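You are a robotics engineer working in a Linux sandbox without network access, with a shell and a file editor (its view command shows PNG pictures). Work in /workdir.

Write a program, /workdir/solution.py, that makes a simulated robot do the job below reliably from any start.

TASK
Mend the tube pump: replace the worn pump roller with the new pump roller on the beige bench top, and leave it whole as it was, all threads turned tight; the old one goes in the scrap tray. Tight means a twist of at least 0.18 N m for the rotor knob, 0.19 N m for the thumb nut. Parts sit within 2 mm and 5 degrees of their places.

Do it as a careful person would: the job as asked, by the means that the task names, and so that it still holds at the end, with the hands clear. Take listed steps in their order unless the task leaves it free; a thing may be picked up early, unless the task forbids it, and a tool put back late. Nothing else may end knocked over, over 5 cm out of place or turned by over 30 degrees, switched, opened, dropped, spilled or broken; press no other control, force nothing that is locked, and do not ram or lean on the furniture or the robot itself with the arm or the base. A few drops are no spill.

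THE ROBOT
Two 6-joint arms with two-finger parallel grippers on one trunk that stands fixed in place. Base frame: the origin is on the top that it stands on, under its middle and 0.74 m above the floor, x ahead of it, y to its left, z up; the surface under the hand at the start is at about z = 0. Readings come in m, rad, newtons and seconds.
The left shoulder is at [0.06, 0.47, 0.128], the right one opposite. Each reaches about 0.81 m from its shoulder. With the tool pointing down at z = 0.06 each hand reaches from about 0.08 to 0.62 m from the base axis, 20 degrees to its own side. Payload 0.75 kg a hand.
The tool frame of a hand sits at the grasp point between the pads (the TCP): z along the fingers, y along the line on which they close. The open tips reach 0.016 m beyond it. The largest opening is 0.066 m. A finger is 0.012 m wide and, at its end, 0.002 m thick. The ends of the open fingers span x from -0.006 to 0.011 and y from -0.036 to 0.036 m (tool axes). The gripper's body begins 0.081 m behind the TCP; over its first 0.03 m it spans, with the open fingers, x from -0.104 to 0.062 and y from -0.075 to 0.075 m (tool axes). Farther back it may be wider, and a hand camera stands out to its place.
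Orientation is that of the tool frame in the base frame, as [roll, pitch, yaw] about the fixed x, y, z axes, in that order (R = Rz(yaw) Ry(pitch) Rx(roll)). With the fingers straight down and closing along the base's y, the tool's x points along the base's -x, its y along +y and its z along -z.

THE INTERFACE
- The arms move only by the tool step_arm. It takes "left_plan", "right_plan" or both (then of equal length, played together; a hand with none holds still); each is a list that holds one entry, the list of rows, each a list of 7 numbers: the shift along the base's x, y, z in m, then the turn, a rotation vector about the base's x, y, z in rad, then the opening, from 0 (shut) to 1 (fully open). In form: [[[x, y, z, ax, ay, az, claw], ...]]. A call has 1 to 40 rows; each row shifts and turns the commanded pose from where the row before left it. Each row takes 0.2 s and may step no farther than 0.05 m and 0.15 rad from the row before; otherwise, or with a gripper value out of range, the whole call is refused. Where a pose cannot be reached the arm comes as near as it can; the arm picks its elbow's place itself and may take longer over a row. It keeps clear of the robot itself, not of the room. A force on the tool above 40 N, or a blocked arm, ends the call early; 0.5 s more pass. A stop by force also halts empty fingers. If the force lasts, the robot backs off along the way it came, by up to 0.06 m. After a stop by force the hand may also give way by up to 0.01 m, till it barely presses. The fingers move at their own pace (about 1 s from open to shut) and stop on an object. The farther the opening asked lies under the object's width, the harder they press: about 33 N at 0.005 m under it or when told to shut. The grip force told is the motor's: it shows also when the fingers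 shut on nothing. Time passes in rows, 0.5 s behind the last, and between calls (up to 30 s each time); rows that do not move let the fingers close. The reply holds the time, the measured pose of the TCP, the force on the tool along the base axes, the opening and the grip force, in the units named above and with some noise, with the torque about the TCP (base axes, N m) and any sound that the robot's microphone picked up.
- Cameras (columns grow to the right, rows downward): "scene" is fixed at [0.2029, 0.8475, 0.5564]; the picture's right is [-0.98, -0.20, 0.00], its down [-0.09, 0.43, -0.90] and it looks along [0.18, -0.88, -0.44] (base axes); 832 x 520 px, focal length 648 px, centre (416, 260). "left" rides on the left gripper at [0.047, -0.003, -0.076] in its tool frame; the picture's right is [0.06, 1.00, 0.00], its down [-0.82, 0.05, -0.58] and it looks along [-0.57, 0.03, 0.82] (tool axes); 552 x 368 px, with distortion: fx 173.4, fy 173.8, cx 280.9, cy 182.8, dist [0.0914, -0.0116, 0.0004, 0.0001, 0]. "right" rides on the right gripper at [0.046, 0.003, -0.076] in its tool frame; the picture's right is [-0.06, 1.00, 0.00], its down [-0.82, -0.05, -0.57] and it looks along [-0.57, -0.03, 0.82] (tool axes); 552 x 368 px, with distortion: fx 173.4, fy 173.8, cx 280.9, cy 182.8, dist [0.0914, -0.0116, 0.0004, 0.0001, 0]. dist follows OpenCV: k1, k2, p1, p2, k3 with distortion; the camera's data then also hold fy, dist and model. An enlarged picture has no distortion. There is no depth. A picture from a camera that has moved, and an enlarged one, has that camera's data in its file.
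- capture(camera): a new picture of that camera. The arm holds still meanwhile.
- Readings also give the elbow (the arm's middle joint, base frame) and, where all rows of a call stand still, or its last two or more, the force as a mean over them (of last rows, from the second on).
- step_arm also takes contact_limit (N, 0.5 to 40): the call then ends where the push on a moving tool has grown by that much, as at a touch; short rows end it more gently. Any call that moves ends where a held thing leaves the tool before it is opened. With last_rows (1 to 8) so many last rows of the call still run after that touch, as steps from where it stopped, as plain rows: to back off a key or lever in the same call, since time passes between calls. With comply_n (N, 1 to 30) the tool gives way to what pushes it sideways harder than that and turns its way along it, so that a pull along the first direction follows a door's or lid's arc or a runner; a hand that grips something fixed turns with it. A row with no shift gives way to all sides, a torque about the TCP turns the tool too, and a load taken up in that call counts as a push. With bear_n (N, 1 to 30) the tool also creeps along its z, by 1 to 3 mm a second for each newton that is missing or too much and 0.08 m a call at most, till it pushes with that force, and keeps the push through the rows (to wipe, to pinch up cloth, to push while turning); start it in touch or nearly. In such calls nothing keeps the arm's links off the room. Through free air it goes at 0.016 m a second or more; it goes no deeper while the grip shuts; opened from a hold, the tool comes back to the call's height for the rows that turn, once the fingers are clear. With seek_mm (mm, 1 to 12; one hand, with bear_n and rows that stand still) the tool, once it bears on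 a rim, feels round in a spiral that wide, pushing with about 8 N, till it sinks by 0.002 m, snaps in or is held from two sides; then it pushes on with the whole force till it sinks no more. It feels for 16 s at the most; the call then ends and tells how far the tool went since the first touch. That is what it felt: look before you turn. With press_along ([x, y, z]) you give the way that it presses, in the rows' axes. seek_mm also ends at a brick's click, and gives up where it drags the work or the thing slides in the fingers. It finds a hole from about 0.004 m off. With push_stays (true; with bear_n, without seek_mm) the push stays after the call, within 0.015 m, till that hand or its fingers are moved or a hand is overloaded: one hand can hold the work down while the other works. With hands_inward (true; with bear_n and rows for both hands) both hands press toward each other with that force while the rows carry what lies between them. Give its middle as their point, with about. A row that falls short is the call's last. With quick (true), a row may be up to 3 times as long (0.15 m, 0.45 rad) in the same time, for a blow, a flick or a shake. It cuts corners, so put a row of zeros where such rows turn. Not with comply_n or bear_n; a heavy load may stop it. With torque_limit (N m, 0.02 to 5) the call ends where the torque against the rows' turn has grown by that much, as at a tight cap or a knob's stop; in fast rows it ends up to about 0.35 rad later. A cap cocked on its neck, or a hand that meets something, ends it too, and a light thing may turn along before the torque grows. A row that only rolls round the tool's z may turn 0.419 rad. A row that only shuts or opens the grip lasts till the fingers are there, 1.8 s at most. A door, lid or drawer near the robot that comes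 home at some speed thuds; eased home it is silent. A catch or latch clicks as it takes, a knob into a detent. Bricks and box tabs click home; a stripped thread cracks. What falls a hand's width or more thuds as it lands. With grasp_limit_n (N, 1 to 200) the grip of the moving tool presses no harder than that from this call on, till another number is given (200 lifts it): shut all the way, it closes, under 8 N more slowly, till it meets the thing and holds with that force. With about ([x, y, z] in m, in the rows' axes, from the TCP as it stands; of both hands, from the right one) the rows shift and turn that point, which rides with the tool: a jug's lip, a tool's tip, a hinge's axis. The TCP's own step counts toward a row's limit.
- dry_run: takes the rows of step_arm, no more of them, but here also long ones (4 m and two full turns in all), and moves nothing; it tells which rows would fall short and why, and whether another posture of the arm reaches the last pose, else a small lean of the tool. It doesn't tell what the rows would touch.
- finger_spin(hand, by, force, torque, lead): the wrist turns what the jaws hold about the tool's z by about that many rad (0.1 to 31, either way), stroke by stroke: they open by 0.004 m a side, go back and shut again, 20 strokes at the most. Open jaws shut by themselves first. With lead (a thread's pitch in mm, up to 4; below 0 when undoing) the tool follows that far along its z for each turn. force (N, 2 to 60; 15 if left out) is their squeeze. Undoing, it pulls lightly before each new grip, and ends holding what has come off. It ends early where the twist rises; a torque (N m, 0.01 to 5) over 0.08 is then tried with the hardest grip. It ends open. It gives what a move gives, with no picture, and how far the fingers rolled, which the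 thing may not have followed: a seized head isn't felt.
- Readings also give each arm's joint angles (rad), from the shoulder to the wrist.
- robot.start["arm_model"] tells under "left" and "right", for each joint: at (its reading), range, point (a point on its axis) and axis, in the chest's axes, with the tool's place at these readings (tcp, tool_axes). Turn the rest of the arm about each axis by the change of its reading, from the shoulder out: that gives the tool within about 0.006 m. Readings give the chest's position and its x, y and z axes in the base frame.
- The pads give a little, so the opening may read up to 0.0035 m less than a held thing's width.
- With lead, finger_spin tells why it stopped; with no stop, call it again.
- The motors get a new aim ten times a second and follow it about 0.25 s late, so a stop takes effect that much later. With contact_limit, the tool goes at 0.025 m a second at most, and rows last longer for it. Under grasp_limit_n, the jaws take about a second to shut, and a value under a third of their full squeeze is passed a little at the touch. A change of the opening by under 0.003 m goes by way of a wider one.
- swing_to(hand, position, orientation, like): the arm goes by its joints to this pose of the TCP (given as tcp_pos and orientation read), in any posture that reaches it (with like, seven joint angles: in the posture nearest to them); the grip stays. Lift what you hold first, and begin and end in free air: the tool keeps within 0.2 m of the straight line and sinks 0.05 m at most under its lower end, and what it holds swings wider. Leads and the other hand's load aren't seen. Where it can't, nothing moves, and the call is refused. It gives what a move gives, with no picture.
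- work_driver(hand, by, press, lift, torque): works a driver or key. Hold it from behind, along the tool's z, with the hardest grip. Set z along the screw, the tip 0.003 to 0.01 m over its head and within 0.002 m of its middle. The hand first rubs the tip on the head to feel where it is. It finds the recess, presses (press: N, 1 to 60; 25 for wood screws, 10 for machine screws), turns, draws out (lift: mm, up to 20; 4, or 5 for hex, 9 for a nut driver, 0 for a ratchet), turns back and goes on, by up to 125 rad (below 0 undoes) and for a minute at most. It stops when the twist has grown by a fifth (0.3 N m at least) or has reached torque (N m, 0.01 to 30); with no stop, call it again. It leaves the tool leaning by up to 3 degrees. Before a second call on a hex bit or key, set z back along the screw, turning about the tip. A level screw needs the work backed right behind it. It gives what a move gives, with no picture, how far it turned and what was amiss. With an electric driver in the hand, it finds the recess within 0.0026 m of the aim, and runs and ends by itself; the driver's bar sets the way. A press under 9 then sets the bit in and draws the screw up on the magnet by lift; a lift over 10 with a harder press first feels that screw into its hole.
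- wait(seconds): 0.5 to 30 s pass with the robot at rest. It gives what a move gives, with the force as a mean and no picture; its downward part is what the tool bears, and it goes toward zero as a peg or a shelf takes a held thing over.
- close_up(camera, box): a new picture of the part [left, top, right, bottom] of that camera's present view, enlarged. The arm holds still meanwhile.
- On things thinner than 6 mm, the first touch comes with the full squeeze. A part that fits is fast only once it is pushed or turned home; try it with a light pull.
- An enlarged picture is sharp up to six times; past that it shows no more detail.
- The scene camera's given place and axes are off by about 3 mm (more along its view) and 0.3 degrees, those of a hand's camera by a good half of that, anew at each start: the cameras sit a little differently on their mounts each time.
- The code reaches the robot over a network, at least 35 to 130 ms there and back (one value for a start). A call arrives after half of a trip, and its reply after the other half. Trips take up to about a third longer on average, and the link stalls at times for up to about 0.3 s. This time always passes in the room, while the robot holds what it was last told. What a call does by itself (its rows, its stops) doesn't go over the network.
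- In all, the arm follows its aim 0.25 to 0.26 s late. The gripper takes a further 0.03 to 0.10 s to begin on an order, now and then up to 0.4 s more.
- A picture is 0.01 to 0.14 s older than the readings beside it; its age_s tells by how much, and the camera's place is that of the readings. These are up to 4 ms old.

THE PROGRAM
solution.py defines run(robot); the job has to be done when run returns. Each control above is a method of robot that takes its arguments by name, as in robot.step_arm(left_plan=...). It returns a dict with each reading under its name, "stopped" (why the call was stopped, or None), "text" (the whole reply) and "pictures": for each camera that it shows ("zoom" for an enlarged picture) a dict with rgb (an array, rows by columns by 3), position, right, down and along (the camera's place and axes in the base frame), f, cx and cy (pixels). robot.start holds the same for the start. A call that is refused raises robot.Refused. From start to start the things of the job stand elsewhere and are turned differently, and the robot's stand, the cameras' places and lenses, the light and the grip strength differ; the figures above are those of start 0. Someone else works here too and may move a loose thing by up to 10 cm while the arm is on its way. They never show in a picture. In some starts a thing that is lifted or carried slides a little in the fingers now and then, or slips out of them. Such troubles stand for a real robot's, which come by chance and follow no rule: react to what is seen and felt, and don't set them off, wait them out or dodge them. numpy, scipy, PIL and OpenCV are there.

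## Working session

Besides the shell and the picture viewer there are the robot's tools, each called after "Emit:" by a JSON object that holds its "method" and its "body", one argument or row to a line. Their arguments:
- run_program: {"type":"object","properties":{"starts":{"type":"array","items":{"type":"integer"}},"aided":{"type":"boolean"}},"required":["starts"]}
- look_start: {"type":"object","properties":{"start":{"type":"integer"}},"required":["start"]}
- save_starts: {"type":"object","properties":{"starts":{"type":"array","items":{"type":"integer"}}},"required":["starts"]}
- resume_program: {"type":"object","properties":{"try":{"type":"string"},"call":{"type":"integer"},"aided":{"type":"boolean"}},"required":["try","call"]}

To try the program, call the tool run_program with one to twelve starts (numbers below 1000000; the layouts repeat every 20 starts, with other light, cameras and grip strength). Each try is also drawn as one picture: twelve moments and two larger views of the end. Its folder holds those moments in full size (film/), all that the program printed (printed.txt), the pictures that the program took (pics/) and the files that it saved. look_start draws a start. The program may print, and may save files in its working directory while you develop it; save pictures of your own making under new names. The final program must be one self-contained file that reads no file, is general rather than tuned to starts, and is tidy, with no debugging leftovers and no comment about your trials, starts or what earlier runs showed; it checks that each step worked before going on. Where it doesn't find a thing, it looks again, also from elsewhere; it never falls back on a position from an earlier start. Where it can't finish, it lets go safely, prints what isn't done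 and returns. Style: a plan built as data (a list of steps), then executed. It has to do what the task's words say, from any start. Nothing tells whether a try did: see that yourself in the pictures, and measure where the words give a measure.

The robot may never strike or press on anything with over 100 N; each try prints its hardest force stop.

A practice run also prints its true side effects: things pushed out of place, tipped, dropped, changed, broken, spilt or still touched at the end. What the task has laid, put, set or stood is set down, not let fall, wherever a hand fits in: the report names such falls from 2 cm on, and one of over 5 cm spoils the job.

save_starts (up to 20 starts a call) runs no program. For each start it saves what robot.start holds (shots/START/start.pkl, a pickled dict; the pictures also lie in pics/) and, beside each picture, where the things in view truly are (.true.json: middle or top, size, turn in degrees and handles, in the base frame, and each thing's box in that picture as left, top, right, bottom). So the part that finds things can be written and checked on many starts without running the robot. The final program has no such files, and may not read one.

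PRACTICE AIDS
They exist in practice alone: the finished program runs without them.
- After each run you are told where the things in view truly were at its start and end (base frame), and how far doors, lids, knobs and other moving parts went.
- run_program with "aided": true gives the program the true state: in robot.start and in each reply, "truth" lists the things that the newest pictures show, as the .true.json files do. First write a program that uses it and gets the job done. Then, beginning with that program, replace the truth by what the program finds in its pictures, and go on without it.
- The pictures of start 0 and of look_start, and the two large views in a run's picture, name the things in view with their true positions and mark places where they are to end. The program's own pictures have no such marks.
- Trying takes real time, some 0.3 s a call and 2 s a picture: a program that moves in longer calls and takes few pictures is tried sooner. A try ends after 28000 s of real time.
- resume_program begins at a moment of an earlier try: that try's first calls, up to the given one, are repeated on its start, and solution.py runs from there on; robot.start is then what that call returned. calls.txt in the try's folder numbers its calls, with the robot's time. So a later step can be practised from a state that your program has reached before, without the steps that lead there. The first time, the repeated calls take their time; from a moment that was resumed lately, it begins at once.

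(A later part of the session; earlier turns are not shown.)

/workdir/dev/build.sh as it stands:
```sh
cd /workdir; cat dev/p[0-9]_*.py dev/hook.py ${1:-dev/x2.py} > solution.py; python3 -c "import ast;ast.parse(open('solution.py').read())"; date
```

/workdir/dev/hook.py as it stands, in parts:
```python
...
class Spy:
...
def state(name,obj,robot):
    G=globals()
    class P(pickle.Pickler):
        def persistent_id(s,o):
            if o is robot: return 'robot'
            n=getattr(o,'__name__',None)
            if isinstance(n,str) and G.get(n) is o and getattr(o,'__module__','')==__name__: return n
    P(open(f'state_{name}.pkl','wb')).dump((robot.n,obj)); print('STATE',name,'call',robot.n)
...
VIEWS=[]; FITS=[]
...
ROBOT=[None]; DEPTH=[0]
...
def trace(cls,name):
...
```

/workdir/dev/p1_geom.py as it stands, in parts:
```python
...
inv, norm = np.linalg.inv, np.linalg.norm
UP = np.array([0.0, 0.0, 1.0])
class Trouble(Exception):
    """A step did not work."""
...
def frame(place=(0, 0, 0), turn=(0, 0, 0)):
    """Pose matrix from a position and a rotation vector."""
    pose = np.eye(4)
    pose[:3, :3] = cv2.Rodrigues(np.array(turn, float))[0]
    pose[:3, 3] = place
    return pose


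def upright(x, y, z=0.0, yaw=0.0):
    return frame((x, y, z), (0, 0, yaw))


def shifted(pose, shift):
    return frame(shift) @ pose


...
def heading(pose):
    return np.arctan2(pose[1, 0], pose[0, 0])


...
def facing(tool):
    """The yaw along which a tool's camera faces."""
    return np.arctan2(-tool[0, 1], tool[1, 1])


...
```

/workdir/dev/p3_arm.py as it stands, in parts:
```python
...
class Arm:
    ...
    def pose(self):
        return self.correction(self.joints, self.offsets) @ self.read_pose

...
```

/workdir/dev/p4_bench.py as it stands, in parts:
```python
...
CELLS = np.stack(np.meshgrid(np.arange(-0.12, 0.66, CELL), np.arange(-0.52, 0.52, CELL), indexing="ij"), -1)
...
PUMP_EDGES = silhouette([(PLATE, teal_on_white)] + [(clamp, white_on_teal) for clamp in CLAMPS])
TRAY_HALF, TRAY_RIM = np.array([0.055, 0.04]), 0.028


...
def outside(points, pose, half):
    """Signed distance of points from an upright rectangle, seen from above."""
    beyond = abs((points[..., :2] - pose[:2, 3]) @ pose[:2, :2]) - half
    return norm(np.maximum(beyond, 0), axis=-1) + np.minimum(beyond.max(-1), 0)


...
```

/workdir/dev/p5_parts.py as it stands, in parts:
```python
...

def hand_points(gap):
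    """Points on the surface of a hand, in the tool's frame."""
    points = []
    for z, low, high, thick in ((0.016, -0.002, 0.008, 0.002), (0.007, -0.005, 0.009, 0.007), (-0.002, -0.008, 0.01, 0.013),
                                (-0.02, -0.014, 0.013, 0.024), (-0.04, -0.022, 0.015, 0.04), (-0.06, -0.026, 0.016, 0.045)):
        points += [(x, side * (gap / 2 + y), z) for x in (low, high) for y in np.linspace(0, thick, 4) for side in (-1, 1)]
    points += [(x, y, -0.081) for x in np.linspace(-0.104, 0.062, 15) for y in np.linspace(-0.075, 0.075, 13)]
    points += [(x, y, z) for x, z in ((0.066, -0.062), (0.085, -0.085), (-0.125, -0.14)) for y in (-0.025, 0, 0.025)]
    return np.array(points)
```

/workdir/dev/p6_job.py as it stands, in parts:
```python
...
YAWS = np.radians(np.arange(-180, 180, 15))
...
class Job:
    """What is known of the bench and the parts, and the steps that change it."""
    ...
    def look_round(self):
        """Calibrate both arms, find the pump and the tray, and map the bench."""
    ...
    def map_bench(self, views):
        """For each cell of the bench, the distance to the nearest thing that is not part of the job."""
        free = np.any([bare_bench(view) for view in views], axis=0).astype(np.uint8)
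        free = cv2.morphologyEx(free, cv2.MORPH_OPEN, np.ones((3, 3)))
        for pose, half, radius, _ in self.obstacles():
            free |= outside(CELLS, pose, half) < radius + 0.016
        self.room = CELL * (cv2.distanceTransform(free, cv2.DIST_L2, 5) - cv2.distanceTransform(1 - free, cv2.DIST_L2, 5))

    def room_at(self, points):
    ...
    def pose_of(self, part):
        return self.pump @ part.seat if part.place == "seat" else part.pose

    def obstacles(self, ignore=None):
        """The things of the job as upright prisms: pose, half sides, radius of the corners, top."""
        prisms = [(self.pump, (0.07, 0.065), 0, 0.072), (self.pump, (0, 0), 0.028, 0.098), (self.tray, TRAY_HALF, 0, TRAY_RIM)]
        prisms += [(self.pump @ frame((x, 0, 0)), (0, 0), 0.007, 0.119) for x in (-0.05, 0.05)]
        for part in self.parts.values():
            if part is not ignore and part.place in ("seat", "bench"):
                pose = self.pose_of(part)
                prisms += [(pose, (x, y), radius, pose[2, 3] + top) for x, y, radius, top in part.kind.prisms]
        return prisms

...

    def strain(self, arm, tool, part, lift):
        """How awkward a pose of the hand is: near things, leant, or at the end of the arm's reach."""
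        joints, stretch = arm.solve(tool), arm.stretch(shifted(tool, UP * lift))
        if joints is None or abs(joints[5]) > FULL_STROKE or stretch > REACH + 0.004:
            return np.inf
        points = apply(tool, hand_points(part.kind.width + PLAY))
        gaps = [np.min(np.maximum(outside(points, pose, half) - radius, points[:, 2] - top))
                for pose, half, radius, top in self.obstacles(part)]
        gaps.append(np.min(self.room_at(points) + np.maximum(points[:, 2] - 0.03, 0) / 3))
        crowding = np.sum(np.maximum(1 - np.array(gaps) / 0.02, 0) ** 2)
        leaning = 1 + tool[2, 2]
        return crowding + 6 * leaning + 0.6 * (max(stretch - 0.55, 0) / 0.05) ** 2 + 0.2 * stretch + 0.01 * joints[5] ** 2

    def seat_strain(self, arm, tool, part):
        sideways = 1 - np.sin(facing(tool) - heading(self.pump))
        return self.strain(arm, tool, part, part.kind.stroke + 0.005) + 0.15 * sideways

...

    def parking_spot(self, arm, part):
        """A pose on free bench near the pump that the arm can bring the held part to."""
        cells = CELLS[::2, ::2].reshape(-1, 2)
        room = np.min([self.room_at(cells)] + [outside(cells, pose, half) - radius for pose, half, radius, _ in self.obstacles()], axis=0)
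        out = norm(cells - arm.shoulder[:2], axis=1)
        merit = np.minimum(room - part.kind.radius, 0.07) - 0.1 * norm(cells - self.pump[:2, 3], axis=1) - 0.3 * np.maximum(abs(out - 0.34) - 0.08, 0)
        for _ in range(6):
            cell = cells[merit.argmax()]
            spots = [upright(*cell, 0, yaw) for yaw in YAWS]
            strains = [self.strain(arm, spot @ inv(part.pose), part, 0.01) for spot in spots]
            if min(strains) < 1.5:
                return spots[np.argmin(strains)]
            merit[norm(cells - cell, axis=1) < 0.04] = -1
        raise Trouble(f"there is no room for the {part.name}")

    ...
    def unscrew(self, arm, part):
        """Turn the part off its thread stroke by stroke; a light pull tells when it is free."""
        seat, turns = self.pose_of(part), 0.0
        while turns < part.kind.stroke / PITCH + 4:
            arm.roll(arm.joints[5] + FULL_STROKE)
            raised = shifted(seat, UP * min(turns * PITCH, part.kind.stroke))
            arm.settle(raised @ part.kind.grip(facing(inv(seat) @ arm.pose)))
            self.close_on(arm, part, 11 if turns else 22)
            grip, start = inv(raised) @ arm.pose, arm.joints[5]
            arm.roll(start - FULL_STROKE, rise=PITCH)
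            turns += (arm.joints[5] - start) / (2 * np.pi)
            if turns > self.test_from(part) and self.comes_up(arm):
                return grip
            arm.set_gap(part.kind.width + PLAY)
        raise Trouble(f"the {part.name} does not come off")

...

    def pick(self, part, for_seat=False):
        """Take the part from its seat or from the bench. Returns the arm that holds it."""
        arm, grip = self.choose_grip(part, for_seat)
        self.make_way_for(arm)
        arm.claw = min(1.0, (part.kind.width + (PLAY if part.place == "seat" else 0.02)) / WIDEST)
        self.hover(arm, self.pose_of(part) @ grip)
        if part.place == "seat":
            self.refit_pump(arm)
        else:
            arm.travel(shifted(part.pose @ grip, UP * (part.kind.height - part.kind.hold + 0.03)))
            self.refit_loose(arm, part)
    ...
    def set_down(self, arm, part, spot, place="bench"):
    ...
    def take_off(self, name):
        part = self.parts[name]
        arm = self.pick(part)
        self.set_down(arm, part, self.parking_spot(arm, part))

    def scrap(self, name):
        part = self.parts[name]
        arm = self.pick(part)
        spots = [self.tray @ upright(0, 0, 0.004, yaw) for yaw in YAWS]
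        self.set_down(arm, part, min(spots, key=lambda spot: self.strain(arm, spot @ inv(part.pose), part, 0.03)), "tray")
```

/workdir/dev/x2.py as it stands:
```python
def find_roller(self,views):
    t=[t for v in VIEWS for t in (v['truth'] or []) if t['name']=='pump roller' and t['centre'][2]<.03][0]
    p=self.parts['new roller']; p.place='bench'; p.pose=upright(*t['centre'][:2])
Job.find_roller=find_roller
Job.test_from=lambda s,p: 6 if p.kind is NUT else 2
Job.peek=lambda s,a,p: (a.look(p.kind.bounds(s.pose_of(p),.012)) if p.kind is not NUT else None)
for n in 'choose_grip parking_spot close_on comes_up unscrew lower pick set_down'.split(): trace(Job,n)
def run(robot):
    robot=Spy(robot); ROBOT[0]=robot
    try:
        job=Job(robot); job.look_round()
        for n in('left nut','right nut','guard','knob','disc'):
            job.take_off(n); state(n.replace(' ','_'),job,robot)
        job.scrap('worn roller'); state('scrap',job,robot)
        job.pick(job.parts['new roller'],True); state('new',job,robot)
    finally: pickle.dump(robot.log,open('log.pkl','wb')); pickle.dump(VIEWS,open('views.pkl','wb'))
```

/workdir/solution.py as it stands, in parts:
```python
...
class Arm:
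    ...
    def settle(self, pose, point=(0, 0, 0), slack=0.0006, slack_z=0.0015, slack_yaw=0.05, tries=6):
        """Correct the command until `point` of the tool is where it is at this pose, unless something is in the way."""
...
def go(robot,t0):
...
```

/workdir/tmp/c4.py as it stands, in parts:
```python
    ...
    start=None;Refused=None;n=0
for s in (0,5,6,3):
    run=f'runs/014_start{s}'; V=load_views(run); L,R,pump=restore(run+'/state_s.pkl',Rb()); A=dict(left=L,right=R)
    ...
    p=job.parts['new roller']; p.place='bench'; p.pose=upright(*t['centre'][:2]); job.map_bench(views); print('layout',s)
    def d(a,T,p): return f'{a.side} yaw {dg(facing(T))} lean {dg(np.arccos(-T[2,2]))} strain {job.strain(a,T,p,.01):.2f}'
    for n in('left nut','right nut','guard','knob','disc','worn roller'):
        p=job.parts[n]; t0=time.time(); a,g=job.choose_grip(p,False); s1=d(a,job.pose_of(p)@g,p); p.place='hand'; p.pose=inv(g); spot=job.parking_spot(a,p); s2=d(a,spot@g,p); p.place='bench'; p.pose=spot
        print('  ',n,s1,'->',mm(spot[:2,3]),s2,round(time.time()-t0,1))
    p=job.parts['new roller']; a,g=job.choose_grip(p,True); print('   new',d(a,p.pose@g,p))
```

View /workdir/tmp/a.png

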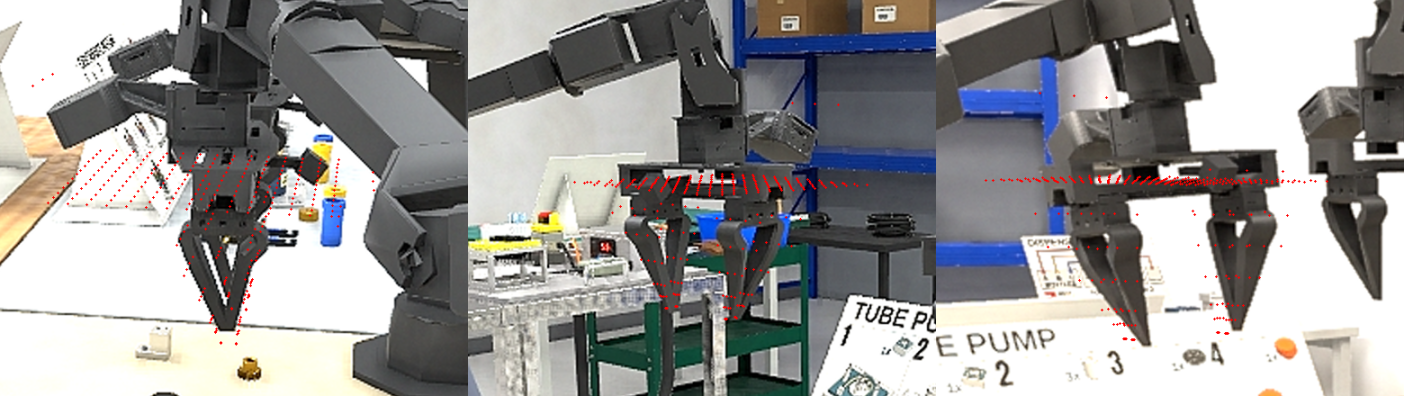

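```bash
cd /workdir; python3 - <<'E'
s=open('dev/p5_parts.py').read()
a=s.index('def hand_points')
s=s[:a]+'''def hand_points(gap):
    """Points on the underside of a hand (fingers, rail, camera and rear housing), in the tool's frame."""
    points = []
    for z, low, high, thick in ((0.016, -0.002, 0.008, 0.002), (0.007, -0.005, 0.009, 0.007), (-0.002, -0.008, 0.011, 0.012),
                                (-0.02, -0.015, 0.016, 0.022), (-0.04, -0.025, 0.025, 0.028), (-0.06, -0.025, 0.025, 0.03)):
        points += [(x, side * (gap / 2 + y), z) for x in (low, high) for y in np.linspace(0, thick, 4) for side in (-1, 1)]
    for low, high, half, z in ((-0.03, 0.03, 0.075, -0.077), (0.03, 0.068, 0.022, -0.07), (-0.115, -0.03, 0.026, -0.098)):
        points += [(x, y, z) for x in np.arange(low, high + 0.003, 0.0095) for y in np.linspace(-half, half, int(half / 0.005))]
    return np.array(points)
'''
open('dev/p5_parts.py','w').write(s)
s=open('dev/p6_job.py').read()
s=s.replace('''        prisms = [(self.pump, (0.07, 0.065), 0, 0.072), (self.pump, (0, 0), 0.028, 0.098), (self.tray, TRAY_HALF, 0, TRAY_RIM)]
        prisms += [(self.pump @ frame((x, 0, 0)), (0, 0), 0.007, 0.119) for x in (-0.05, 0.05)]
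''','''        prisms = [(self.pump @ frame((x, y, 0)), half, radius, top) for x, y, half, radius, top in PUMP_PRISMS]
        prisms.append((self.tray, TRAY_HALF, 0, TRAY_RIM))
''')
a=s.index('    def seat_strain'); b=s.index('    def parking_spot')
s=s[:a]+'''    def strains(self, arm, part, pose, grips):
        """The strain of each grip on the part at this pose. On the pump, the camera is best at the front."""
        tools = [pose @ grip for grip in grips]
        if pose[2, 3] < 0.05:
            return np.array([self.strain(arm, tool, part, 0.01) for tool in tools])
        return np.array([self.strain(arm, tool, part, part.kind.stroke + 0.005)
                         + 0.15 * (1 - np.sin(facing(tool) - heading(self.pump))) for tool in tools])

    def choose_grip(self, part, goal=None):
        """The arm and the grip that suit the part where it is and where it is to go."""
        options = []
        for arm in self.arms:
            for lean in (0,) if part.kind.threaded else (0, 0.25, -0.25):
                grips = [part.kind.grip(yaw, lean) for yaw in YAWS]
                strains = self.strains(arm, part, self.pose_of(part), grips)
                if goal is not None:
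                    there = self.strains(arm, part, goal, grips)
                    strains += there if part.kind.keyed else there.min()
                options.append((strains.min(), arm, grips[strains.argmin()]))
        strain, arm, grip = min(options, key=lambda option: option[0])
        if strain == np.inf:
            raise Trouble(f"no hand reaches the {part.name}")
        return arm, grip

    def easiest_turn(self, arm, part, goal):
        """The goal of a held part, turned about its axis as suits the hand best, and the strain of that."""
        strains = self.strains(arm, part, goal, [upright(0, 0, 0, yaw) @ inv(part.pose) for yaw in YAWS])
        return goal @ upright(0, 0, 0, YAWS[strains.argmin()]), strains.min()

'''+s[b:]
s=s.replace('''        out = norm(cells - arm.shoulder[:2], axis=1)
''','''        room = np.minimum(room, norm(cells, axis=1) - 0.1)
        out = norm(cells - arm.shoulder[:2], axis=1)
''')
s=s.replace('''            spots = [upright(*cell, 0, yaw) for yaw in YAWS]
            strains = [self.strain(arm, spot @ inv(part.pose), part, 0.01) for spot in spots]
            if min(strains) < 1.5:
                return spots[np.argmin(strains)]
''','''            spot, strain = self.easiest_turn(arm, part, upright(*cell))
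            if strain < 1.5:
                return spot
''')
s=s.replace("def pick(self, part, for_seat=False):","def pick(self, part, goal=None):").replace("self.choose_grip(part, for_seat)","self.choose_grip(part, goal)")
s=s.replace('''        arm = self.pick(part)
        spots = [self.tray @ upright(0, 0, 0.004, yaw) for yaw in YAWS]
        self.set_down(arm, part, min(spots, key=lambda spot: self.strain(arm, spot @ inv(part.pose), part, 0.03)), "tray")
''','''        arm = self.pick(part, shifted(self.tray, UP * TRAY_FLOOR))
        self.set_down(arm, part, self.easiest_turn(arm, part, shifted(self.tray, UP * TRAY_FLOOR))[0], "tray")
''')
s=s.replace("        prisms.append((self.tray, TRAY_HALF, 0, TRAY_RIM))\n","""        for axis, side in ((0, -1), (0, 1), (1, -1), (1, 1)):
            wall = np.eye(2)[axis] * TRAY_HALF
            prisms.append((self.tray @ upright(*side * wall), TRAY_HALF - wall, 0.002, TRAY_RIM))
""")
s=s.replace('''            free |= outside(CELLS, pose, half) < radius + 0.016
''','''            free |= outside(CELLS, pose, half) < radius + 0.016
        free |= outside(CELLS, self.tray, TRAY_HALF) < 0
''')
s=s.replace("room = np.minimum(room, norm(cells, axis=1) - 0.1)","room = np.min([room, norm(cells, axis=1) - 0.1, outside(cells, self.tray, TRAY_HALF)], axis=0)")
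open('dev/p6_job.py','w').write(s)
s=open('dev/p4_bench.py').read()
s=s.replace("TRAY_HALF, TRAY_RIM = np.array([0.055, 0.04]), 0.028\n","""PUMP_PRISMS = [(0, 0, (0.07, 0.065), 0, 0.072), (0, 0, (0, 0), 0.036, 0.085), (0, 0, (0, 0), 0.004, 0.119),
               *[(side * 0.05, 0, (0, 0), 0.006, 0.119) for side in (-1, 1)],
               *[(side * 0.016, 0.009, (0, 0), 0.009, 0.1) for side in (-1, 1)]]
TRAY_HALF, TRAY_FLOOR, TRAY_RIM = np.array([0.055, 0.04]), 0.004, 0.028
""")
open('dev/p4_bench.py','w').write(s)
s=open('tmp/c4.py').read()
s=s.replace("job.choose_grip(p,False)","job.choose_grip(p,shifted(job.tray,UP*.004) if 'worn' in n else None)").replace("job.choose_grip(p,True)","job.choose_grip(p,job.pump@p.seat)").replace("spot=job.parking_spot(a,p)","spot=job.parking_spot(a,p) if 'worn' not in n else job.easiest_turn(a,p,shifted(job.tray,UP*.004))[0]").replace("(0,5,6,3)","(0,5,6,3,36)")
open('tmp/c4.py','w').write(s)
s=open('dev/x2.py').read()
s=s.replace("job.pick(job.parts['new roller'],True)","job.pick(job.parts['new roller'],job.pump@job.parts['new roller'].seat)")
open('dev/x2.py','w').write(s)
E
python3 tmp/c4.py | cut -c1-130; sh dev/build.sh
```

```text
layout 0
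   left nut left yaw -75.1 lean 0.0 strain 0.17 -> [176.0, 72.0] left yaw -75.0 lean 0.0 strain 0.09 0.5
   right nut left yaw -75.1 lean 0.0 strain 0.53 -> [328.0, 208.0] left yaw -45.0 lean 0.0 strain 0.08 0.7
   guard left yaw -45.1 lean 0.0 strain 0.39 -> [168.0, 232.0] left yaw -60.0 lean 0.0 strain 0.06 1.1
   knob left yaw -60.1 lean 0.0 strain 1.13 -> [368.0, 296.0] left yaw -60.0 lean 0.0 strain 0.08 0.5
   disc left yaw -60.1 lean 0.0 strain 1.30 -> [312.0, 392.0] left yaw -15.0 lean 0.0 strain 0.06 1.1
   worn roller right yaw 14.9 lean 14.3 strain 2.49 -> [288.0, -144.0] right yaw 20.0 lean 14.3 strain 0.28 1.8
   new right yaw 45.0 lean 14.3 strain 0.28
layout 5
   left nut left yaw -120.2 lean 0.0 strain 0.16 -> [88.0, 200.0] left yaw -90.0 lean 0.0 strain 0.06 0.5
   right nut left yaw -120.2 lean 0.0 strain 0.19 -> [304.0, 200.0] left yaw -45.0 lean 0.0 strain 0.08 0.7
   guard left yaw -90.2 lean 0.0 strain 0.37 -> [296.0, 360.0] left yaw -30.0 lean 0.0 strain 0.06 1.1
   knob left yaw -105.2 lean 0.0 strain 1.11 -> [400.0, 224.0] left yaw -0.0 lean 0.0 strain 0.09 0.5
   disc left yaw -105.2 lean 0.0 strain 1.28 -> [168.0, 280.0] left yaw -60.0 lean 0.0 strain 0.05 1.1
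   worn roller left yaw 134.8 lean 14.3 strain 1.88 -> [28.0, -128.0] left yaw 35.0 lean 14.3 strain 0.94 1.9
   new left yaw 135.0 lean 0.0 strain 2.28
layout 6
   left nut left yaw -76.8 lean 0.0 strain 0.29 -> [224.0, 88.0] left yaw -75.0 lean 0.0 strain 0.09 0.5
   right nut right yaw 73.2 lean 0.0 strain 0.28 -> [216.0, -80.0] right yaw 75.0 lean 0.0 strain 0.09 0.5
   guard left yaw -46.8 lean 14.3 strain 0.64 -> [240.0, 248.0] left yaw -60.0 lean 14.3 strain 0.24 1.0
   knob left yaw -61.8 lean 0.0 strain 1.76 -> [384.0, 208.0] left yaw -45.0 lean 0.0 strain 0.09 0.7
   disc right yaw 58.2 lean 14.3 strain 1.68 -> [184.0, -192.0] right yaw 60.0 lean 14.3 strain 0.24 1.1
   worn roller right yaw 178.2 lean 14.3 strain 1.90 -> [324.0, -192.0] right yaw 10.0 lean 14.3 strain 0.31 1.8
   new left yaw 45.0 lean 14.3 strain 0.30
layout 3
   left nut left yaw -74.7 lean 0.0 strain 0.17 -> [320.0, 200.0] left yaw -120.0 lean 0.0 strain 0.10 0.5
   right nut right yaw 75.3 lean 0.0 strain 0.49 -> [280.0, -112.0] right yaw 30.0 lean 0.0 strain 0.09 0.7
   guard left yaw -44.7 lean 0.0 strain 0.39 -> [152.0, 216.0] left yaw -75.0 lean 0.0 strain 0.06 1.1
   knob left yaw -59.7 lean 0.0 strain 1.13 -> [184.0, 72.0] left yaw -75.0 lean 0.0 strain 0.09 0.5
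   disc left yaw -59.7 lean 0.0 strain 1.30 -> [320.0, 312.0] left yaw -30.0 lean 0.0 strain 0.06 1.1
   worn roller right yaw 15.3 lean 14.3 strain 2.45 -> [476.0, -160.0] right yaw 30.0 lean 14.3 strain 0.29 1.2
   new left yaw -60.0 lean 14.3 strain 0.29
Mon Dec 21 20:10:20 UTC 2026Traceback (most recent call last):
  File "/workdir/tmp/c4.py", line 6, in <module>
    job=Job.__new__(Job); rb=Rb(); rb.start=pickle.load(open(f'shots/{s}/start.pkl','rb')); job=Job(rb)
                                                        ~~~~^^^^^^^^^^^^^^^^^^^^^^^^^^^^^
FileNotFoundError: [Errno 2] No such file or directory: 'shots/36/start.pkl'
```

```bash
cd /workdir; python3 - <<'E'
s=open('dev/p6_job.py').read()
s=s.replace("def strain(self, arm, tool, part, lift):","def strain(self, arm, tool, part, lift, margin):")
s=s.replace('''        crowding = np.sum(np.maximum(1 - np.array(gaps) / 0.02, 0) ** 2)
''','''        gaps.append(norm(np.linspace(arm.shoulder[:2], tool[:2, 3], 30), axis=1).min() - 0.08)
        crowding = np.sum(np.maximum(1 - np.array(gaps) / margin, 0) ** 2)
''')
s=s.replace("self.strain(arm, tool, part, 0.01)","self.strain(arm, tool, part, 0.01, 0.02)").replace("part.kind.stroke + 0.005)\n","part.kind.stroke + 0.005, 0.005)\n")
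open('dev/p6_job.py','w').write(s)
s=open('tmp/c4.py').read()
s=s.replace("job.strain(a,T,p,.01)","job.strain(a,T,p,.01,.005)").replace("shots/{s}/","shots/{s%20}/")
open('tmp/c4.py','w').write(s)
E
python3 tmp/c4.py | cut -c1-130 | grep -v nut; sh dev/build.sh
```

```text
layout 0
   guard left yaw -0.1 lean 0.0 strain 0.12 -> [168.0, 232.0] left yaw -60.0 lean 0.0 strain 0.06 1.0
   knob left yaw -0.1 lean 0.0 strain 0.12 -> [368.0, 296.0] left yaw -60.0 lean 0.0 strain 0.08 0.5
   disc left yaw -0.1 lean 0.0 strain 0.12 -> [312.0, 392.0] left yaw -15.0 lean 0.0 strain 0.06 1.1
   worn roller right yaw 14.9 lean 14.3 strain 1.14 -> [288.0, -144.0] right yaw 20.0 lean 14.3 strain 0.27 1.8
   new right yaw 45.0 lean 14.3 strain 0.28
layout 5
   guard left yaw -45.2 lean 0.0 strain 0.09 -> [296.0, 360.0] left yaw -30.0 lean 0.0 strain 0.06 1.1
   knob left yaw -45.2 lean 0.0 strain 0.09 -> [400.0, 224.0] left yaw -0.0 lean 0.0 strain 0.09 0.5
   disc left yaw -45.2 lean 0.0 strain 0.09 -> [440.0, 328.0] left yaw -30.0 lean 0.0 strain 0.08 1.1
   worn roller right yaw -45.2 lean 14.3 strain 1.35 -> [28.0, -128.0] right yaw -40.0 lean 14.3 strain 0.29 2.0
   new left yaw 135.0 lean 0.0 strain 0.75
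layout 6
   guard left yaw -31.8 lean 14.3 strain 0.33 -> [240.0, 248.0] left yaw -60.0 lean 14.3 strain 0.24 1.0
   knob left yaw -1.8 lean 0.0 strain 0.75 -> [384.0, 208.0] left yaw -45.0 lean 0.0 strain 0.09 0.7
   disc left yaw -31.8 lean 14.3 strain 0.32 -> [440.0, 304.0] left yaw -30.0 lean 14.3 strain 0.26 1.1
   worn roller right yaw -16.8 lean 0.0 strain 0.78 -> [324.0, -192.0] right yaw 10.0 lean 0.0 strain 0.08 1.9
   new left yaw -105.0 lean 0.0 strain 0.10
layout 3
   guard left yaw 0.3 lean 0.0 strain 0.12 -> [152.0, 216.0] left yaw -75.0 lean 0.0 strain 0.06 1.1
   knob left yaw 0.3 lean 0.0 strain 0.12 -> [176.0, 96.0] left yaw -75.0 lean 0.0 strain 0.08 0.5
   disc left yaw 0.3 lean 0.0 strain 0.12 -> [320.0, 312.0] left yaw -30.0 lean 0.0 strain 0.06 1.1
   worn roller right yaw 15.3 lean 14.3 strain 1.10 -> [476.0, -160.0] right yaw 30.0 lean 14.3 strain 0.28 1.9
   new left yaw -120.0 lean 0.0 strain 0.10
layout 36
   guard right yaw 30.9 lean 14.3 strain 0.33 -> [184.0, -240.0] right yaw 60.0 lean 14.3 strain 0.23 0.6
   knob right yaw 0.9 lean 0.0 strain 0.75 -> [336.0, -288.0] right yaw 30.0 lean 0.0 strain 0.07 0.5
   disc right yaw 30.9 lean 14.3 strain 0.32 -> [448.0, -312.0] right yaw 30.0 lean 14.3 strain 0.26 0.7
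   worn roller right yaw -14.1 lean 0.0 strain 0.77 -> [384.0, -156.0] right yaw -5.0 lean 0.0 strain 0.10 1.4
   new left yaw -90.0 lean 0.0 strain 0.11
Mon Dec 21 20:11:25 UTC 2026
```

Emit:
{"method": "run_program", "body": {
  "starts": [13,6,5],
  "aided": true
}}

```text
start 13: the program crashed; ended at 161 s after 108 calls; force stops 0; side effects: none; picture: runs/015_start13/film.png
truly, at the start (base frame, m): pump roller middle [0.282, 0.227, 0.011], turned 60.0 degrees; pump roller middle [0.329, 0.066, 0.087], turned -90.0 degrees; rotor disc middle [0.32, 0.05, 0.105], turned -90.0 degrees; pump guard middle [0.32, 0.05, 0.124], turned -90.0 degrees; rotor knob middle [0.32, 0.05, 0.122], turned -90.0 degrees; thumb nut middle [0.32, 0.1, 0.134], turned -90.0 degrees; thumb nut middle [0.32, 0.0, 0.134], turned -90.0 degrees; worn pump roller middle [0.302, 0.05, 0.087], turned -90.0 degrees; pump scrap top [0.25, -0.159, 0.004], turned -90.0 degrees; pump drive middle [0.32, 0.05, 0.06], turned -90.0 degrees; scrap tray middle [0.25, -0.159, 0.014], turned -90.0 degrees; leaflet middle [0.551, 0.106, 0.133], turned -88.0 degrees
truly, at the end (base frame, m): pump roller middle [0.282, 0.227, 0.011], turned 60.0 degrees; pump roller middle [0.329, 0.034, 0.087], turned -90.0 degrees; pump roller middle [0.329, 0.066, 0.087], turned -90.0 degrees; rotor disc middle [0.32, 0.05, 0.105], turned -90.0 degrees; pump guard middle [0.32, 0.05, 0.124], turned -90.0 degrees; rotor knob middle [0.32, 0.05, 0.122], turned -90.0 degrees; thumb nut middle [0.172, 0.081, 0.022], turned -150.0 degrees; thumb nut middle [0.32, 0.0, 0.134], turned -90.0 degrees; worn pump roller middle [0.302, 0.05, 0.087], turned -90.0 degrees; pump scrap top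 [0.25, -0.159, 0.004], turned -90.0 degrees; pump drive middle [0.32, 0.05, 0.06], turned -90.0 degrees; scrap tray middle [0.25, -0.159, 0.014], turned -90.0 degrees; pinion middle [0.28, -0.41, 0.011], turned -88.0 degrees; leaflet middle [0.551, 0.106, 0.133], turned -88.0 degrees; clamp finger middle [0.4, -0.45, 0.018], turned -96.0 degrees
      v0 calibrate_mount 0.85/82 moved [-0.1, -2.1, -0.4] [0.0, -0.0, -0.0]
      v5 calibrate_mount 0.94/90 moved [1.2, -0.6, -0.1] [-0.0, -0.0, 0.0]
[31-31 t41] choose_grip(left nut) left [0.0, 0.0, 38.0] tilt [0.0, 0.0] yaw -120.0
      v14 fit_pump 0.77/207 moved [1.2, -0.1, -0.3] [0.0, -0.0, -0.0]
[40-41 t62] close_on(left left nut)  F[-2.0, 3.0, -0.0] gap 23.2
[45-46 t72] close_on(left left nut)  F[-2.0, 3.0, -0.0] gap 23.7
[55-56 t86] close_on(left left nut)  F[0.0, -1.0, 0.0] gap 23.1
[65-66 t100] close_on(left left nut)  F[2.0, -3.0, -1.0] gap 24.9
[75-76 t115] close_on(left left nut)  F[-1.0, 1.0, 2.0] gap 23.3
[83-84 t127] close_on(left left nut)  F[-2.0, 3.0, -0.0] gap 22.9
[88-89 t138] close_on(left left nut)  F[2.0, -2.0, 0.0] gap 23.2
[90-93 t143] comes_up(left) True F[-2.0, 2.0, -2.0] gap 23.2
[37-93 t143] unscrew(left left nut) [0.2, 0.2, 38.0] tilt [0.5, 0.5] yaw 48.9 F[-2.0, 2.0, -2.0] gap 23.2
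[93-94 t145] close_on(left left nut)  F[-2.0, 2.0, -1.0] gap 22.9
      v15 refit_held 0.90/80 moved [0.0, 0.0, 0.9] [0.7, -0.6, -0.0]
[31-96 t146] pick(left nut) left
[96-96 t146] parking_spot(left left nut) [168.0, 80.0, 0.0] tilt [0.0, 0.0] yaw 60.0 F[-1.0, 1.0, -3.0] gap 22.9
      v16 refit_held 0.90/78 moved [-0.0, -0.1, -0.1] [-0.0, -0.1, -0.0]
[100-104 t158] lower(left left nut) 0.0004 F[-1.0, 2.0, 8.0] gap 22.9
      v17 refit_loose 0.91/105 moved [-0.1, -1.0, 0.8] [-0.0, -0.0, 0.0]
[96-108 t161] set_down(left left nut)  F[1.0, -0.0, -1.0] gap 37.0
Traceback (most recent call last):
  File "solution.py", line 1062, in run
    job.take_off(n); state(n.replace(' ','_'),job,robot)
                     ~~~~~^^^^^^^^^^^^^^^^^^^^^^^^^^^^^^
  File "solution.py", line 990, in state
    P(open(f'state_{name}.pkl','wb')).dump((robot.n,obj)); print('STATE',name,'call',robot.n)
    ~~~~~~~~~~~~~~~~~~~~~~~~~~~~~~~~~~~~~~^^^^^^^^^^^^^^^
AttributeError: Can't get local object 'silhouette.<locals>.source'

start 6: the program crashed; ended at 160 s after 98 calls; force stops 0; side effects: none; picture: runs/015_start6/film.png
truly, at the start (base frame, m): pump roller middle [0.336, 0.129, 0.011], turned -48.0 degrees; pump roller middle [0.379, -0.016, 0.087], turned -90.0 degrees; pump roller middle [0.379, 0.016, 0.087], turned -90.0 degrees; rotor disc middle [0.37, 0.0, 0.105], turned -90.0 degrees; pump guard middle [0.37, 0.0, 0.124], turned -90.0 degrees; rotor knob middle [0.37, 0.0, 0.122], turned -90.0 degrees; thumb nut middle [0.37, 0.05, 0.134], turned -90.0 degrees; thumb nut middle [0.37, -0.05, 0.134], turned -90.0 degrees; worn pump roller middle [0.351, 0.0, 0.087], turned -90.0 degrees; pump scrap top [0.328, -0.194, 0.004], turned -95.0 degrees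; pump drive middle [0.37, 0.0, 0.06], turned -90.0 degrees; scrap tray middle [0.328, -0.194, 0.014], turned -95.0 degrees; leaflet middle [0.6, 0.02, 0.133], turned -85.0 degrees
truly, at the end (base frame, m): pump roller middle [0.336, 0.129, 0.011], turned -48.0 degrees; pump roller middle [0.379, 0.016, 0.087], turned -90.0 degrees; rotor disc middle [0.37, 0.0, 0.105], turned -90.0 degrees; pump guard middle [0.37, 0.0, 0.124], turned -90.0 degrees; rotor knob middle [0.37, 0.0, 0.122], turned -90.0 degrees; thumb nut middle [0.226, 0.088, 0.022], turned -147.0 degrees; thumb nut middle [0.37, -0.05, 0.134], turned -90.0 degrees; worn pump roller middle [0.352, 0.0, 0.087], turned -90.0 degrees; pump scrap top [0.328, -0.194, 0.004], turned -95.0 degrees; pump drive middle [0.37, 0.0, 0.06], turned -90.0 degrees; scrap tray middle [0.328, -0.194, 0.014], turned -95.0 degrees; leaflet middle [0.6, 0.02, 0.133], turned -85.0 degrees; pinion middle [0.33, -0.46, 0.011], turned -88.0 degrees; clamp finger middle [0.45, -0.5, 0.018], turned -96.0 degrees
      v0 calibrate_mount 0.96/92 moved [1.0, -0.2, 0.8] [0.0, -0.0, -0.0]
      v5 calibrate_mount 0.91/87 moved [1.1, 1.0, 1.2] [-0.0, -0.0, 0.0]
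[31-31 t44] choose_grip(left nut) left [0.0, 0.0, 38.0] tilt [0.0, 0.0] yaw -120.0
      v14 fit_pump 0.71/195 moved [-0.5, -0.5, -0.2] [0.2, 0.0, -0.0]
[40-41 t65] close_on(left left nut)  F[4.0, -6.0, -0.0] gap 22.9
[49-50 t79] close_on(left left nut)  F[-1.0, 2.0, 0.0] gap 23.1
[55-56 t90] close_on(left left nut)  F[-1.0, -0.0, 4.0] gap 24.8
[60-61 t101] close_on(left left nut)  F[0.0, -0.0, 3.0] gap 23.5
[70-71 t115] close_on(left left nut)  F[0.0, 1.0, 3.0] gap 23.0
[76-77 t126] close_on(left left nut)  F[-2.0, 2.0, 0.0] gap 24.7
[80-81 t136] close_on(left left nut)  F[-2.0, 1.0, -1.0] gap 23.4
[82-83 t140] comes_up(left) True F[-3.0, 4.0, -0.0] gap 23.3
[36-83 t140] unscrew(left left nut) [1.0, 0.9, 38.1] tilt [0.1, 0.2] yaw 51.3 F[-3.0, 4.0, -0.0] gap 23.3
[83-84 t142] close_on(left left nut)  F[1.0, -0.0, 1.0] gap 22.9
      v15 refit_held 0.91/79 moved [0.5, 0.8, 1.1] [0.8, -0.5, -0.0]
[31-86 t143] pick(left nut) left
[86-86 t143] parking_spot(left left nut) [224.0, 88.0, 0.0] tilt [0.0, 0.0] yaw 60.0 F[-3.0, 4.0, -2.0] gap 22.9
      v16 refit_held 0.90/77 moved [-0.1, -0.1, -0.2] [0.1, -0.0, -0.0]
[90-94 t156] lower(left left nut) 0.0010 F[0.0, 2.0, 12.0] gap 22.9
      v17 refit_loose 0.94/109 moved [0.6, 1.4, 0.7] [-0.1, 0.0, 0.0]
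[86-98 t160] set_down(left left nut)  F[-0.0, 0.0, -2.0] gap 36.9
Traceback (most recent call last):
  File "solution.py", line 1062, in run
    job.take_off(n); state(n.replace(' ','_'),job,robot)
                     ~~~~~^^^^^^^^^^^^^^^^^^^^^^^^^^^^^^
  File "solution.py", line 990, in state
    P(open(f'state_{name}.pkl','wb')).dump((robot.n,obj)); print('STATE',name,'call',robot.n)
    ~~~~~~~~~~~~~~~~~~~~~~~~~~~~~~~~~~~~~~^^^^^^^^^^^^^^^
AttributeError: Can't get local object 'silhouette.<locals>.source'

start 5: the program crashed; ended at 159 s after 100 calls; force stops 0; side effects: none; picture: runs/015_start5/film.png
truly, at the start (base frame, m): pump roller middle [0.285, 0.039, 0.011], turned 176.0 degrees; pump roller middle [0.209, 0.097, 0.087], turned -135.0 degrees; rotor disc middle [0.191, 0.092, 0.105], turned -135.0 degrees; pump guard middle [0.191, 0.092, 0.124], turned -135.0 degrees; rotor knob middle [0.191, 0.092, 0.122], turned -135.0 degrees; thumb nut middle [0.226, 0.127, 0.134], turned -135.0 degrees; thumb nut middle [0.156, 0.057, 0.134], turned -135.0 degrees; worn pump roller middle [0.178, 0.105, 0.087], turned -135.0 degrees; pump scrap top [0.026, -0.132, 0.004], turned -143.0 degrees; leaflet middle [0.43, -0.011, 0.133], turned -133.0 degrees; pump drive middle [0.191, 0.092, 0.06], turned -135.0 degrees; scrap tray middle [0.026, -0.132, 0.014], turned -143.0 degrees; leaflet middle [0.577, -0.294, 0.133], turned 45.0 degrees
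truly, at the end (base frame, m): pump roller middle [0.285, 0.039, 0.011], turned 176.0 degrees; pump roller middle [0.186, 0.074, 0.087], turned -135.0 degrees; pump roller middle [0.209, 0.097, 0.087], turned -135.0 degrees; rotor disc middle [0.191, 0.092, 0.105], turned -135.0 degrees; pump guard middle [0.191, 0.092, 0.124], turned -135.0 degrees; rotor knob middle [0.191, 0.092, 0.122], turned -135.0 degrees; thumb nut middle [0.086, 0.199, 0.022], turned 166.0 degrees; thumb nut middle [0.156, 0.057, 0.134], turned -135.0 degrees; worn pump roller middle [0.178, 0.105, 0.087], turned -135.0 degrees; pump scrap top [0.026, -0.132, 0.004], turned -143.0 degrees; pump drive middle [0.191, 0.092, 0.06], turned -135.0 degrees; scrap tray middle [0.026, -0.132, 0.014], turned -143.0 degrees; leaflet middle [0.43, -0.011, 0.133], turned -133.0 degrees; clamp finger middle [-0.106, -0.318, 0.018], turned -141.0 degrees
      v0 calibrate_mount 0.94/90 moved [1.8, -1.9, -2.1] [0.0, -0.0, -0.0]
      v5 calibrate_mount 0.94/90 moved [-0.3, -0.4, -0.5] [-0.0, -0.0, 0.0]
[31-31 t43] choose_grip(left nut) left [0.0, 0.0, 38.0] tilt [0.0, 0.0] yaw -120.0
      v14 fit_pump 0.73/204 moved [0.0, 0.7, 0.2] [0.1, -0.0, 0.1]
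[40-41 t63] close_on(left left nut)  F[1.0, 1.0, 3.0] gap 23.3
[47-48 t76] close_on(left left nut)  F[0.0, -2.0, 0.0] gap 23.2
[53-54 t87] close_on(left left nut)  F[1.0, -3.0, -0.0] gap 23.7
[63-64 t101] close_on(left left nut)  F[-0.0, -0.0, 5.0] gap 22.8
[69-70 t113] close_on(left left nut)  F[-0.0, 4.0, -1.0] gap 23.1
[75-76 t124] close_on(left left nut)  F[1.0, 1.0, 2.0] gap 23.7
[80-81 t134] close_on(left left nut)  F[0.0, 1.0, 0.0] gap 23.6
[82-85 t140] comes_up(left) True F[-2.0, 2.0, -1.0] gap 23.5
[36-85 t140] unscrew(left left nut) [-1.0, 0.3, 38.2] tilt [-0.2, 0.5] yaw 85.4 F[-2.0, 2.0, -1.0] gap 23.5
[85-86 t141] close_on(left left nut)  F[-0.0, 1.0, 0.0] gap 23.3
      v15 refit_held 0.90/81 moved [-0.2, -0.1, 1.3] [0.5, 0.3, 0.0]
[31-88 t143] pick(left nut) left
[88-88 t143] parking_spot(left left nut) [88.0, 200.0, 0.0] tilt [0.0, 0.0] yaw 15.0 F[1.0, -0.0, -1.0] gap 23.3
      v16 refit_held 0.87/77 moved [-0.0, -0.1, -0.2] [0.1, -0.1, -0.0]
[92-96 t156] lower(left left nut) 0.0002 F[1.0, 2.0, 8.0] gap 23.3
      v17 refit_loose 0.91/103 moved [-0.4, -1.1, 0.3] [-0.0, 0.0, 0.0]
[88-100 t159] set_down(left left nut)  F[1.0, 1.0, -2.0] gap 36.8
Traceback (most recent call last):
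  File "solution.py", line 1062, in run
    job.take_off(n); state(n.replace(' ','_'),job,robot)
                     ~~~~~^^^^^^^^^^^^^^^^^^^^^^^^^^^^^^
  File "solution.py", line 990, in state
    P(open(f'state_{name}.pkl','wb')).dump((robot.n,obj)); print('STATE',name,'call',robot.n)
    ~~~~~~~~~~~~~~~~~~~~~~~~~~~~~~~~~~~~~~^^^^^^^^^^^^^^^
AttributeError: Can't get local object 'silhouette.<locals>.source'
```

```bash
cd /workdir; python3 - <<'E'
s=open('dev/hook.py').read()
s=s.replace("            n=getattr(o,'__name__',None)\n","            if isinstance(o,Kind): return next(k for k in G if G[k] is o)\n            n=getattr(o,'__name__',None)\n")
s+='''
import builtins,traceback
def dev_run(robot,body):
    robot=Spy(robot); ROBOT[0]=robot; out=open('trace.txt','w',buffering=1)
    globals()['print']=lambda *a,**k: builtins.print(*a,**k,file=out)
    try: body(robot)
    except Exception: t=traceback.format_exc(); out.write(t); builtins.print(t[-400:])
    finally: pickle.dump(robot.log,open('log.pkl','wb')); pickle.dump(VIEWS,open('views.pkl','wb'))
'''
open('dev/hook.py','w').write(s)
s=open('dev/x2.py').read()
a=s.index('def run(robot)')
s=s[:a]+'''def body(robot):
    job=Job(robot); job.look_round()
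    for n in('left nut','right nut','guard','knob','disc'):
        job.take_off(n); state(n.replace(' ','_'),job,robot)
    job.scrap('worn roller'); state('scrap',job,robot)
    job.pick(job.parts['new roller'],job.pump@job.parts['new roller'].seat); state('new',job,robot)
def run(robot): dev_run(robot,body)
'''
s=s.replace("6 if p.kind is NUT","5 if p.kind is NUT")
open('dev/x2.py','w').write(s)
s=open('dev/p6_job.py').read()
s=s.replace("arm.settle(raised @ part.kind.grip(facing(inv(seat) @ arm.pose)))","arm.settle(raised @ part.kind.grip(facing(inv(seat) @ arm.pose)), slack=0.0009, slack_z=0.002, tries=4)")
open('dev/p6_job.py','w').write(s)
E
sh dev/build.sh
```

```text
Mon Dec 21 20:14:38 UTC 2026
```

Emit:
{"method": "run_program", "body": {
  "starts": [13,6,5],
  "aided": true
}}

```text
start 13: the program ran to its end; ended at 4502 s after 4661 calls; force stops 0; side effects: pump drive was pushed out of place; pump nut is still touched; picture: runs/016_start13/film.png
truly, at the start (base frame, m): pump roller middle [0.282, 0.227, 0.011], turned 60.0 degrees; pump roller middle [0.329, 0.066, 0.087], turned -90.0 degrees; rotor disc middle [0.32, 0.05, 0.105], turned -90.0 degrees; pump guard middle [0.32, 0.05, 0.124], turned -90.0 degrees; rotor knob middle [0.32, 0.05, 0.122], turned -90.0 degrees; thumb nut middle [0.32, 0.1, 0.134], turned -90.0 degrees; thumb nut middle [0.32, 0.0, 0.134], turned -90.0 degrees; worn pump roller middle [0.302, 0.05, 0.087], turned -90.0 degrees; pump scrap top [0.25, -0.159, 0.004], turned -90.0 degrees; pump drive middle [0.32, 0.05, 0.06], turned -90.0 degrees; scrap tray middle [0.25, -0.159, 0.014], turned -90.0 degrees; leaflet middle [0.551, 0.106, 0.133], turned -88.0 degrees
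truly, at the end (base frame, m): pump roller middle [0.282, 0.227, 0.011], turned 60.0 degrees; pump roller middle [0.533, -0.171, 0.087], turned -28.0 degrees; pump roller middle [0.505, -0.155, 0.087], turned -28.0 degrees; rotor disc middle [0.515, -0.171, 0.105], turned -28.0 degrees; pump guard middle [0.515, -0.171, 0.124], turned -28.0 degrees; rotor knob middle [0.515, -0.171, 0.122], turned -27.0 degrees; thumb nut middle [0.173, 0.08, 0.022], turned -153.0 degrees; thumb nut middle [0.559, -0.194, 0.134], turned -31.0 degrees; worn pump roller middle [0.506, -0.187, 0.087], turned -28.0 degrees; pump scrap top [0.25, -0.159, 0.004], turned -90.0 degrees; pump drive middle [0.514, -0.171, 0.06], turned -28.0 degrees; clamp finger middle [0.4, -0.45, 0.018], turned -96.0 degrees; leaflet middle [0.606, 0.115, 0.133], turned -74.0 degrees; scrap tray middle [0.25, -0.159, 0.014], turned -90.0 degrees; pinion middle [0.28, -0.41, 0.011], turned -88.0 degrees; leaflet middle [0.866, 0.05, 0.133], turned 90.0 degrees
ut=f(self,*a,**k); return out
  File "solution.py", line 875, in unscrew
    self.close_on(arm, part, 11 if turns else 22)
    ~~~~~~~~~~~~~^^^^^^^^^^^^^^^^^^^^^^^^^^^^^^^^
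  File "solution.py", line 1037, in g
    out=f(self,*a,**k); return out
  File "solution.py", line 866, in close_on
    raise Trouble(f"the fingers missed the {part.name}")
<run_path>.Trouble: the fingers missed the right nut

start 6: the program ran to its end; ended at 2439 s after 2375 calls; force stops 0; side effects: pump drive was pushed out of place; pump nut is still touched; picture: runs/016_start6/film.png
truly, at the start (base frame, m): pump roller middle [0.336, 0.129, 0.011], turned -48.0 degrees; pump roller middle [0.379, -0.016, 0.087], turned -90.0 degrees; pump roller middle [0.379, 0.016, 0.087], turned -90.0 degrees; rotor disc middle [0.37, 0.0, 0.105], turned -90.0 degrees; pump guard middle [0.37, 0.0, 0.124], turned -90.0 degrees; rotor knob middle [0.37, 0.0, 0.122], turned -90.0 degrees; thumb nut middle [0.37, 0.05, 0.134], turned -90.0 degrees; thumb nut middle [0.37, -0.05, 0.134], turned -90.0 degrees; worn pump roller middle [0.351, 0.0, 0.087], turned -90.0 degrees; pump scrap top [0.328, -0.194, 0.004], turned -95.0 degrees; pump drive middle [0.37, 0.0, 0.06], turned -90.0 degrees; scrap tray middle [0.328, -0.194, 0.014], turned -95.0 degrees; leaflet middle [0.6, 0.02, 0.133], turned -85.0 degrees
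truly, at the end (base frame, m): pump roller middle [0.336, 0.129, 0.011], turned -48.0 degrees; pump roller middle [0.532, -0.156, 0.087], turned -37.0 degrees; pump roller middle [0.506, -0.137, 0.087], turned -36.0 degrees; rotor disc middle [0.513, -0.154, 0.105], turned -36.0 degrees; pump guard middle [0.513, -0.154, 0.124], turned -37.0 degrees; rotor knob middle [0.513, -0.154, 0.122], turned -36.0 degrees; thumb nut middle [0.226, 0.089, 0.022], turned -147.0 degrees; thumb nut middle [0.554, -0.184, 0.134], turned -46.0 degrees; worn pump roller middle [0.503, -0.169, 0.087], turned -37.0 degrees; pump scrap top [0.328, -0.194, 0.004], turned -95.0 degrees; pump drive middle [0.513, -0.154, 0.06], turned -37.0 degrees; scrap tray middle [0.328, -0.194, 0.014], turned -95.0 degrees; leaflet middle [0.656, 0.032, 0.133], turned -73.0 degrees; clamp finger middle [0.45, -0.5, 0.018], turned -96.0 degrees; pinion middle [0.33, -0.46, 0.011], turned -88.0 degrees; leaflet middle [0.916, 0.0, 0.133], turned 90.0 degrees
ut=f(self,*a,**k); return out
  File "solution.py", line 875, in unscrew
    self.close_on(arm, part, 11 if turns else 22)
    ~~~~~~~~~~~~~^^^^^^^^^^^^^^^^^^^^^^^^^^^^^^^^
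  File "solution.py", line 1037, in g
    out=f(self,*a,**k); return out
  File "solution.py", line 866, in close_on
    raise Trouble(f"the fingers missed the {part.name}")
<run_path>.Trouble: the fingers missed the right nut

start 5: the program ran to its end; ended at 471 s after 312 calls; force stops 0; side effects: pump roller is still touched; picture: runs/016_start5/film.png
truly, at the start (base frame, m): pump roller middle [0.285, 0.039, 0.011], turned 176.0 degrees; pump roller middle [0.209, 0.097, 0.087], turned -135.0 degrees; rotor disc middle [0.191, 0.092, 0.105], turned -135.0 degrees; pump guard middle [0.191, 0.092, 0.124], turned -135.0 degrees; rotor knob middle [0.191, 0.092, 0.122], turned -135.0 degrees; thumb nut middle [0.226, 0.127, 0.134], turned -135.0 degrees; thumb nut middle [0.156, 0.057, 0.134], turned -135.0 degrees; worn pump roller middle [0.178, 0.105, 0.087], turned -135.0 degrees; pump scrap top [0.026, -0.132, 0.004], turned -143.0 degrees; leaflet middle [0.43, -0.011, 0.133], turned -133.0 degrees; pump drive middle [0.191, 0.092, 0.06], turned -135.0 degrees; scrap tray middle [0.026, -0.132, 0.014], turned -143.0 degrees; leaflet middle [0.577, -0.294, 0.133], turned 45.0 degrees
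truly, at the end (base frame, m): pump roller middle [0.282, 0.038, 0.042], turned 177.0 degrees; pump roller middle [0.186, 0.074, 0.087], turned -135.0 degrees; pump roller middle [0.209, 0.097, 0.087], turned -135.0 degrees; rotor disc middle [0.439, 0.327, 0.007], turned -121.0 degrees; pump guard middle [0.296, 0.36, 0.017], turned -121.0 degrees; rotor knob middle [0.398, 0.223, 0.01], turned -102.0 degrees; thumb nut middle [0.085, 0.199, 0.022], turned 162.0 degrees; thumb nut middle [0.302, 0.199, 0.022], turned 168.0 degrees; worn pump roller middle [0.029, -0.127, 0.015], turned -133.0 degrees; pump scrap top [0.026, -0.132, 0.004], turned -143.0 degrees; pump drive middle [0.191, 0.092, 0.06], turned -135.0 degrees; leaflet middle [0.43, -0.011, 0.133], turned -133.0 degrees; scrap tray middle [0.026, -0.132, 0.014], turned -143.0 degrees; clamp finger middle [-0.106, -0.318, 0.018], turned -141.0 degrees
```

```bash
cd /workdir; sed -n '/STATE right_nut/,$p' runs/016_start13/trace.txt | grep -v 'close_on(left knob' | cut -c1-150
```

```text
(no output)
```

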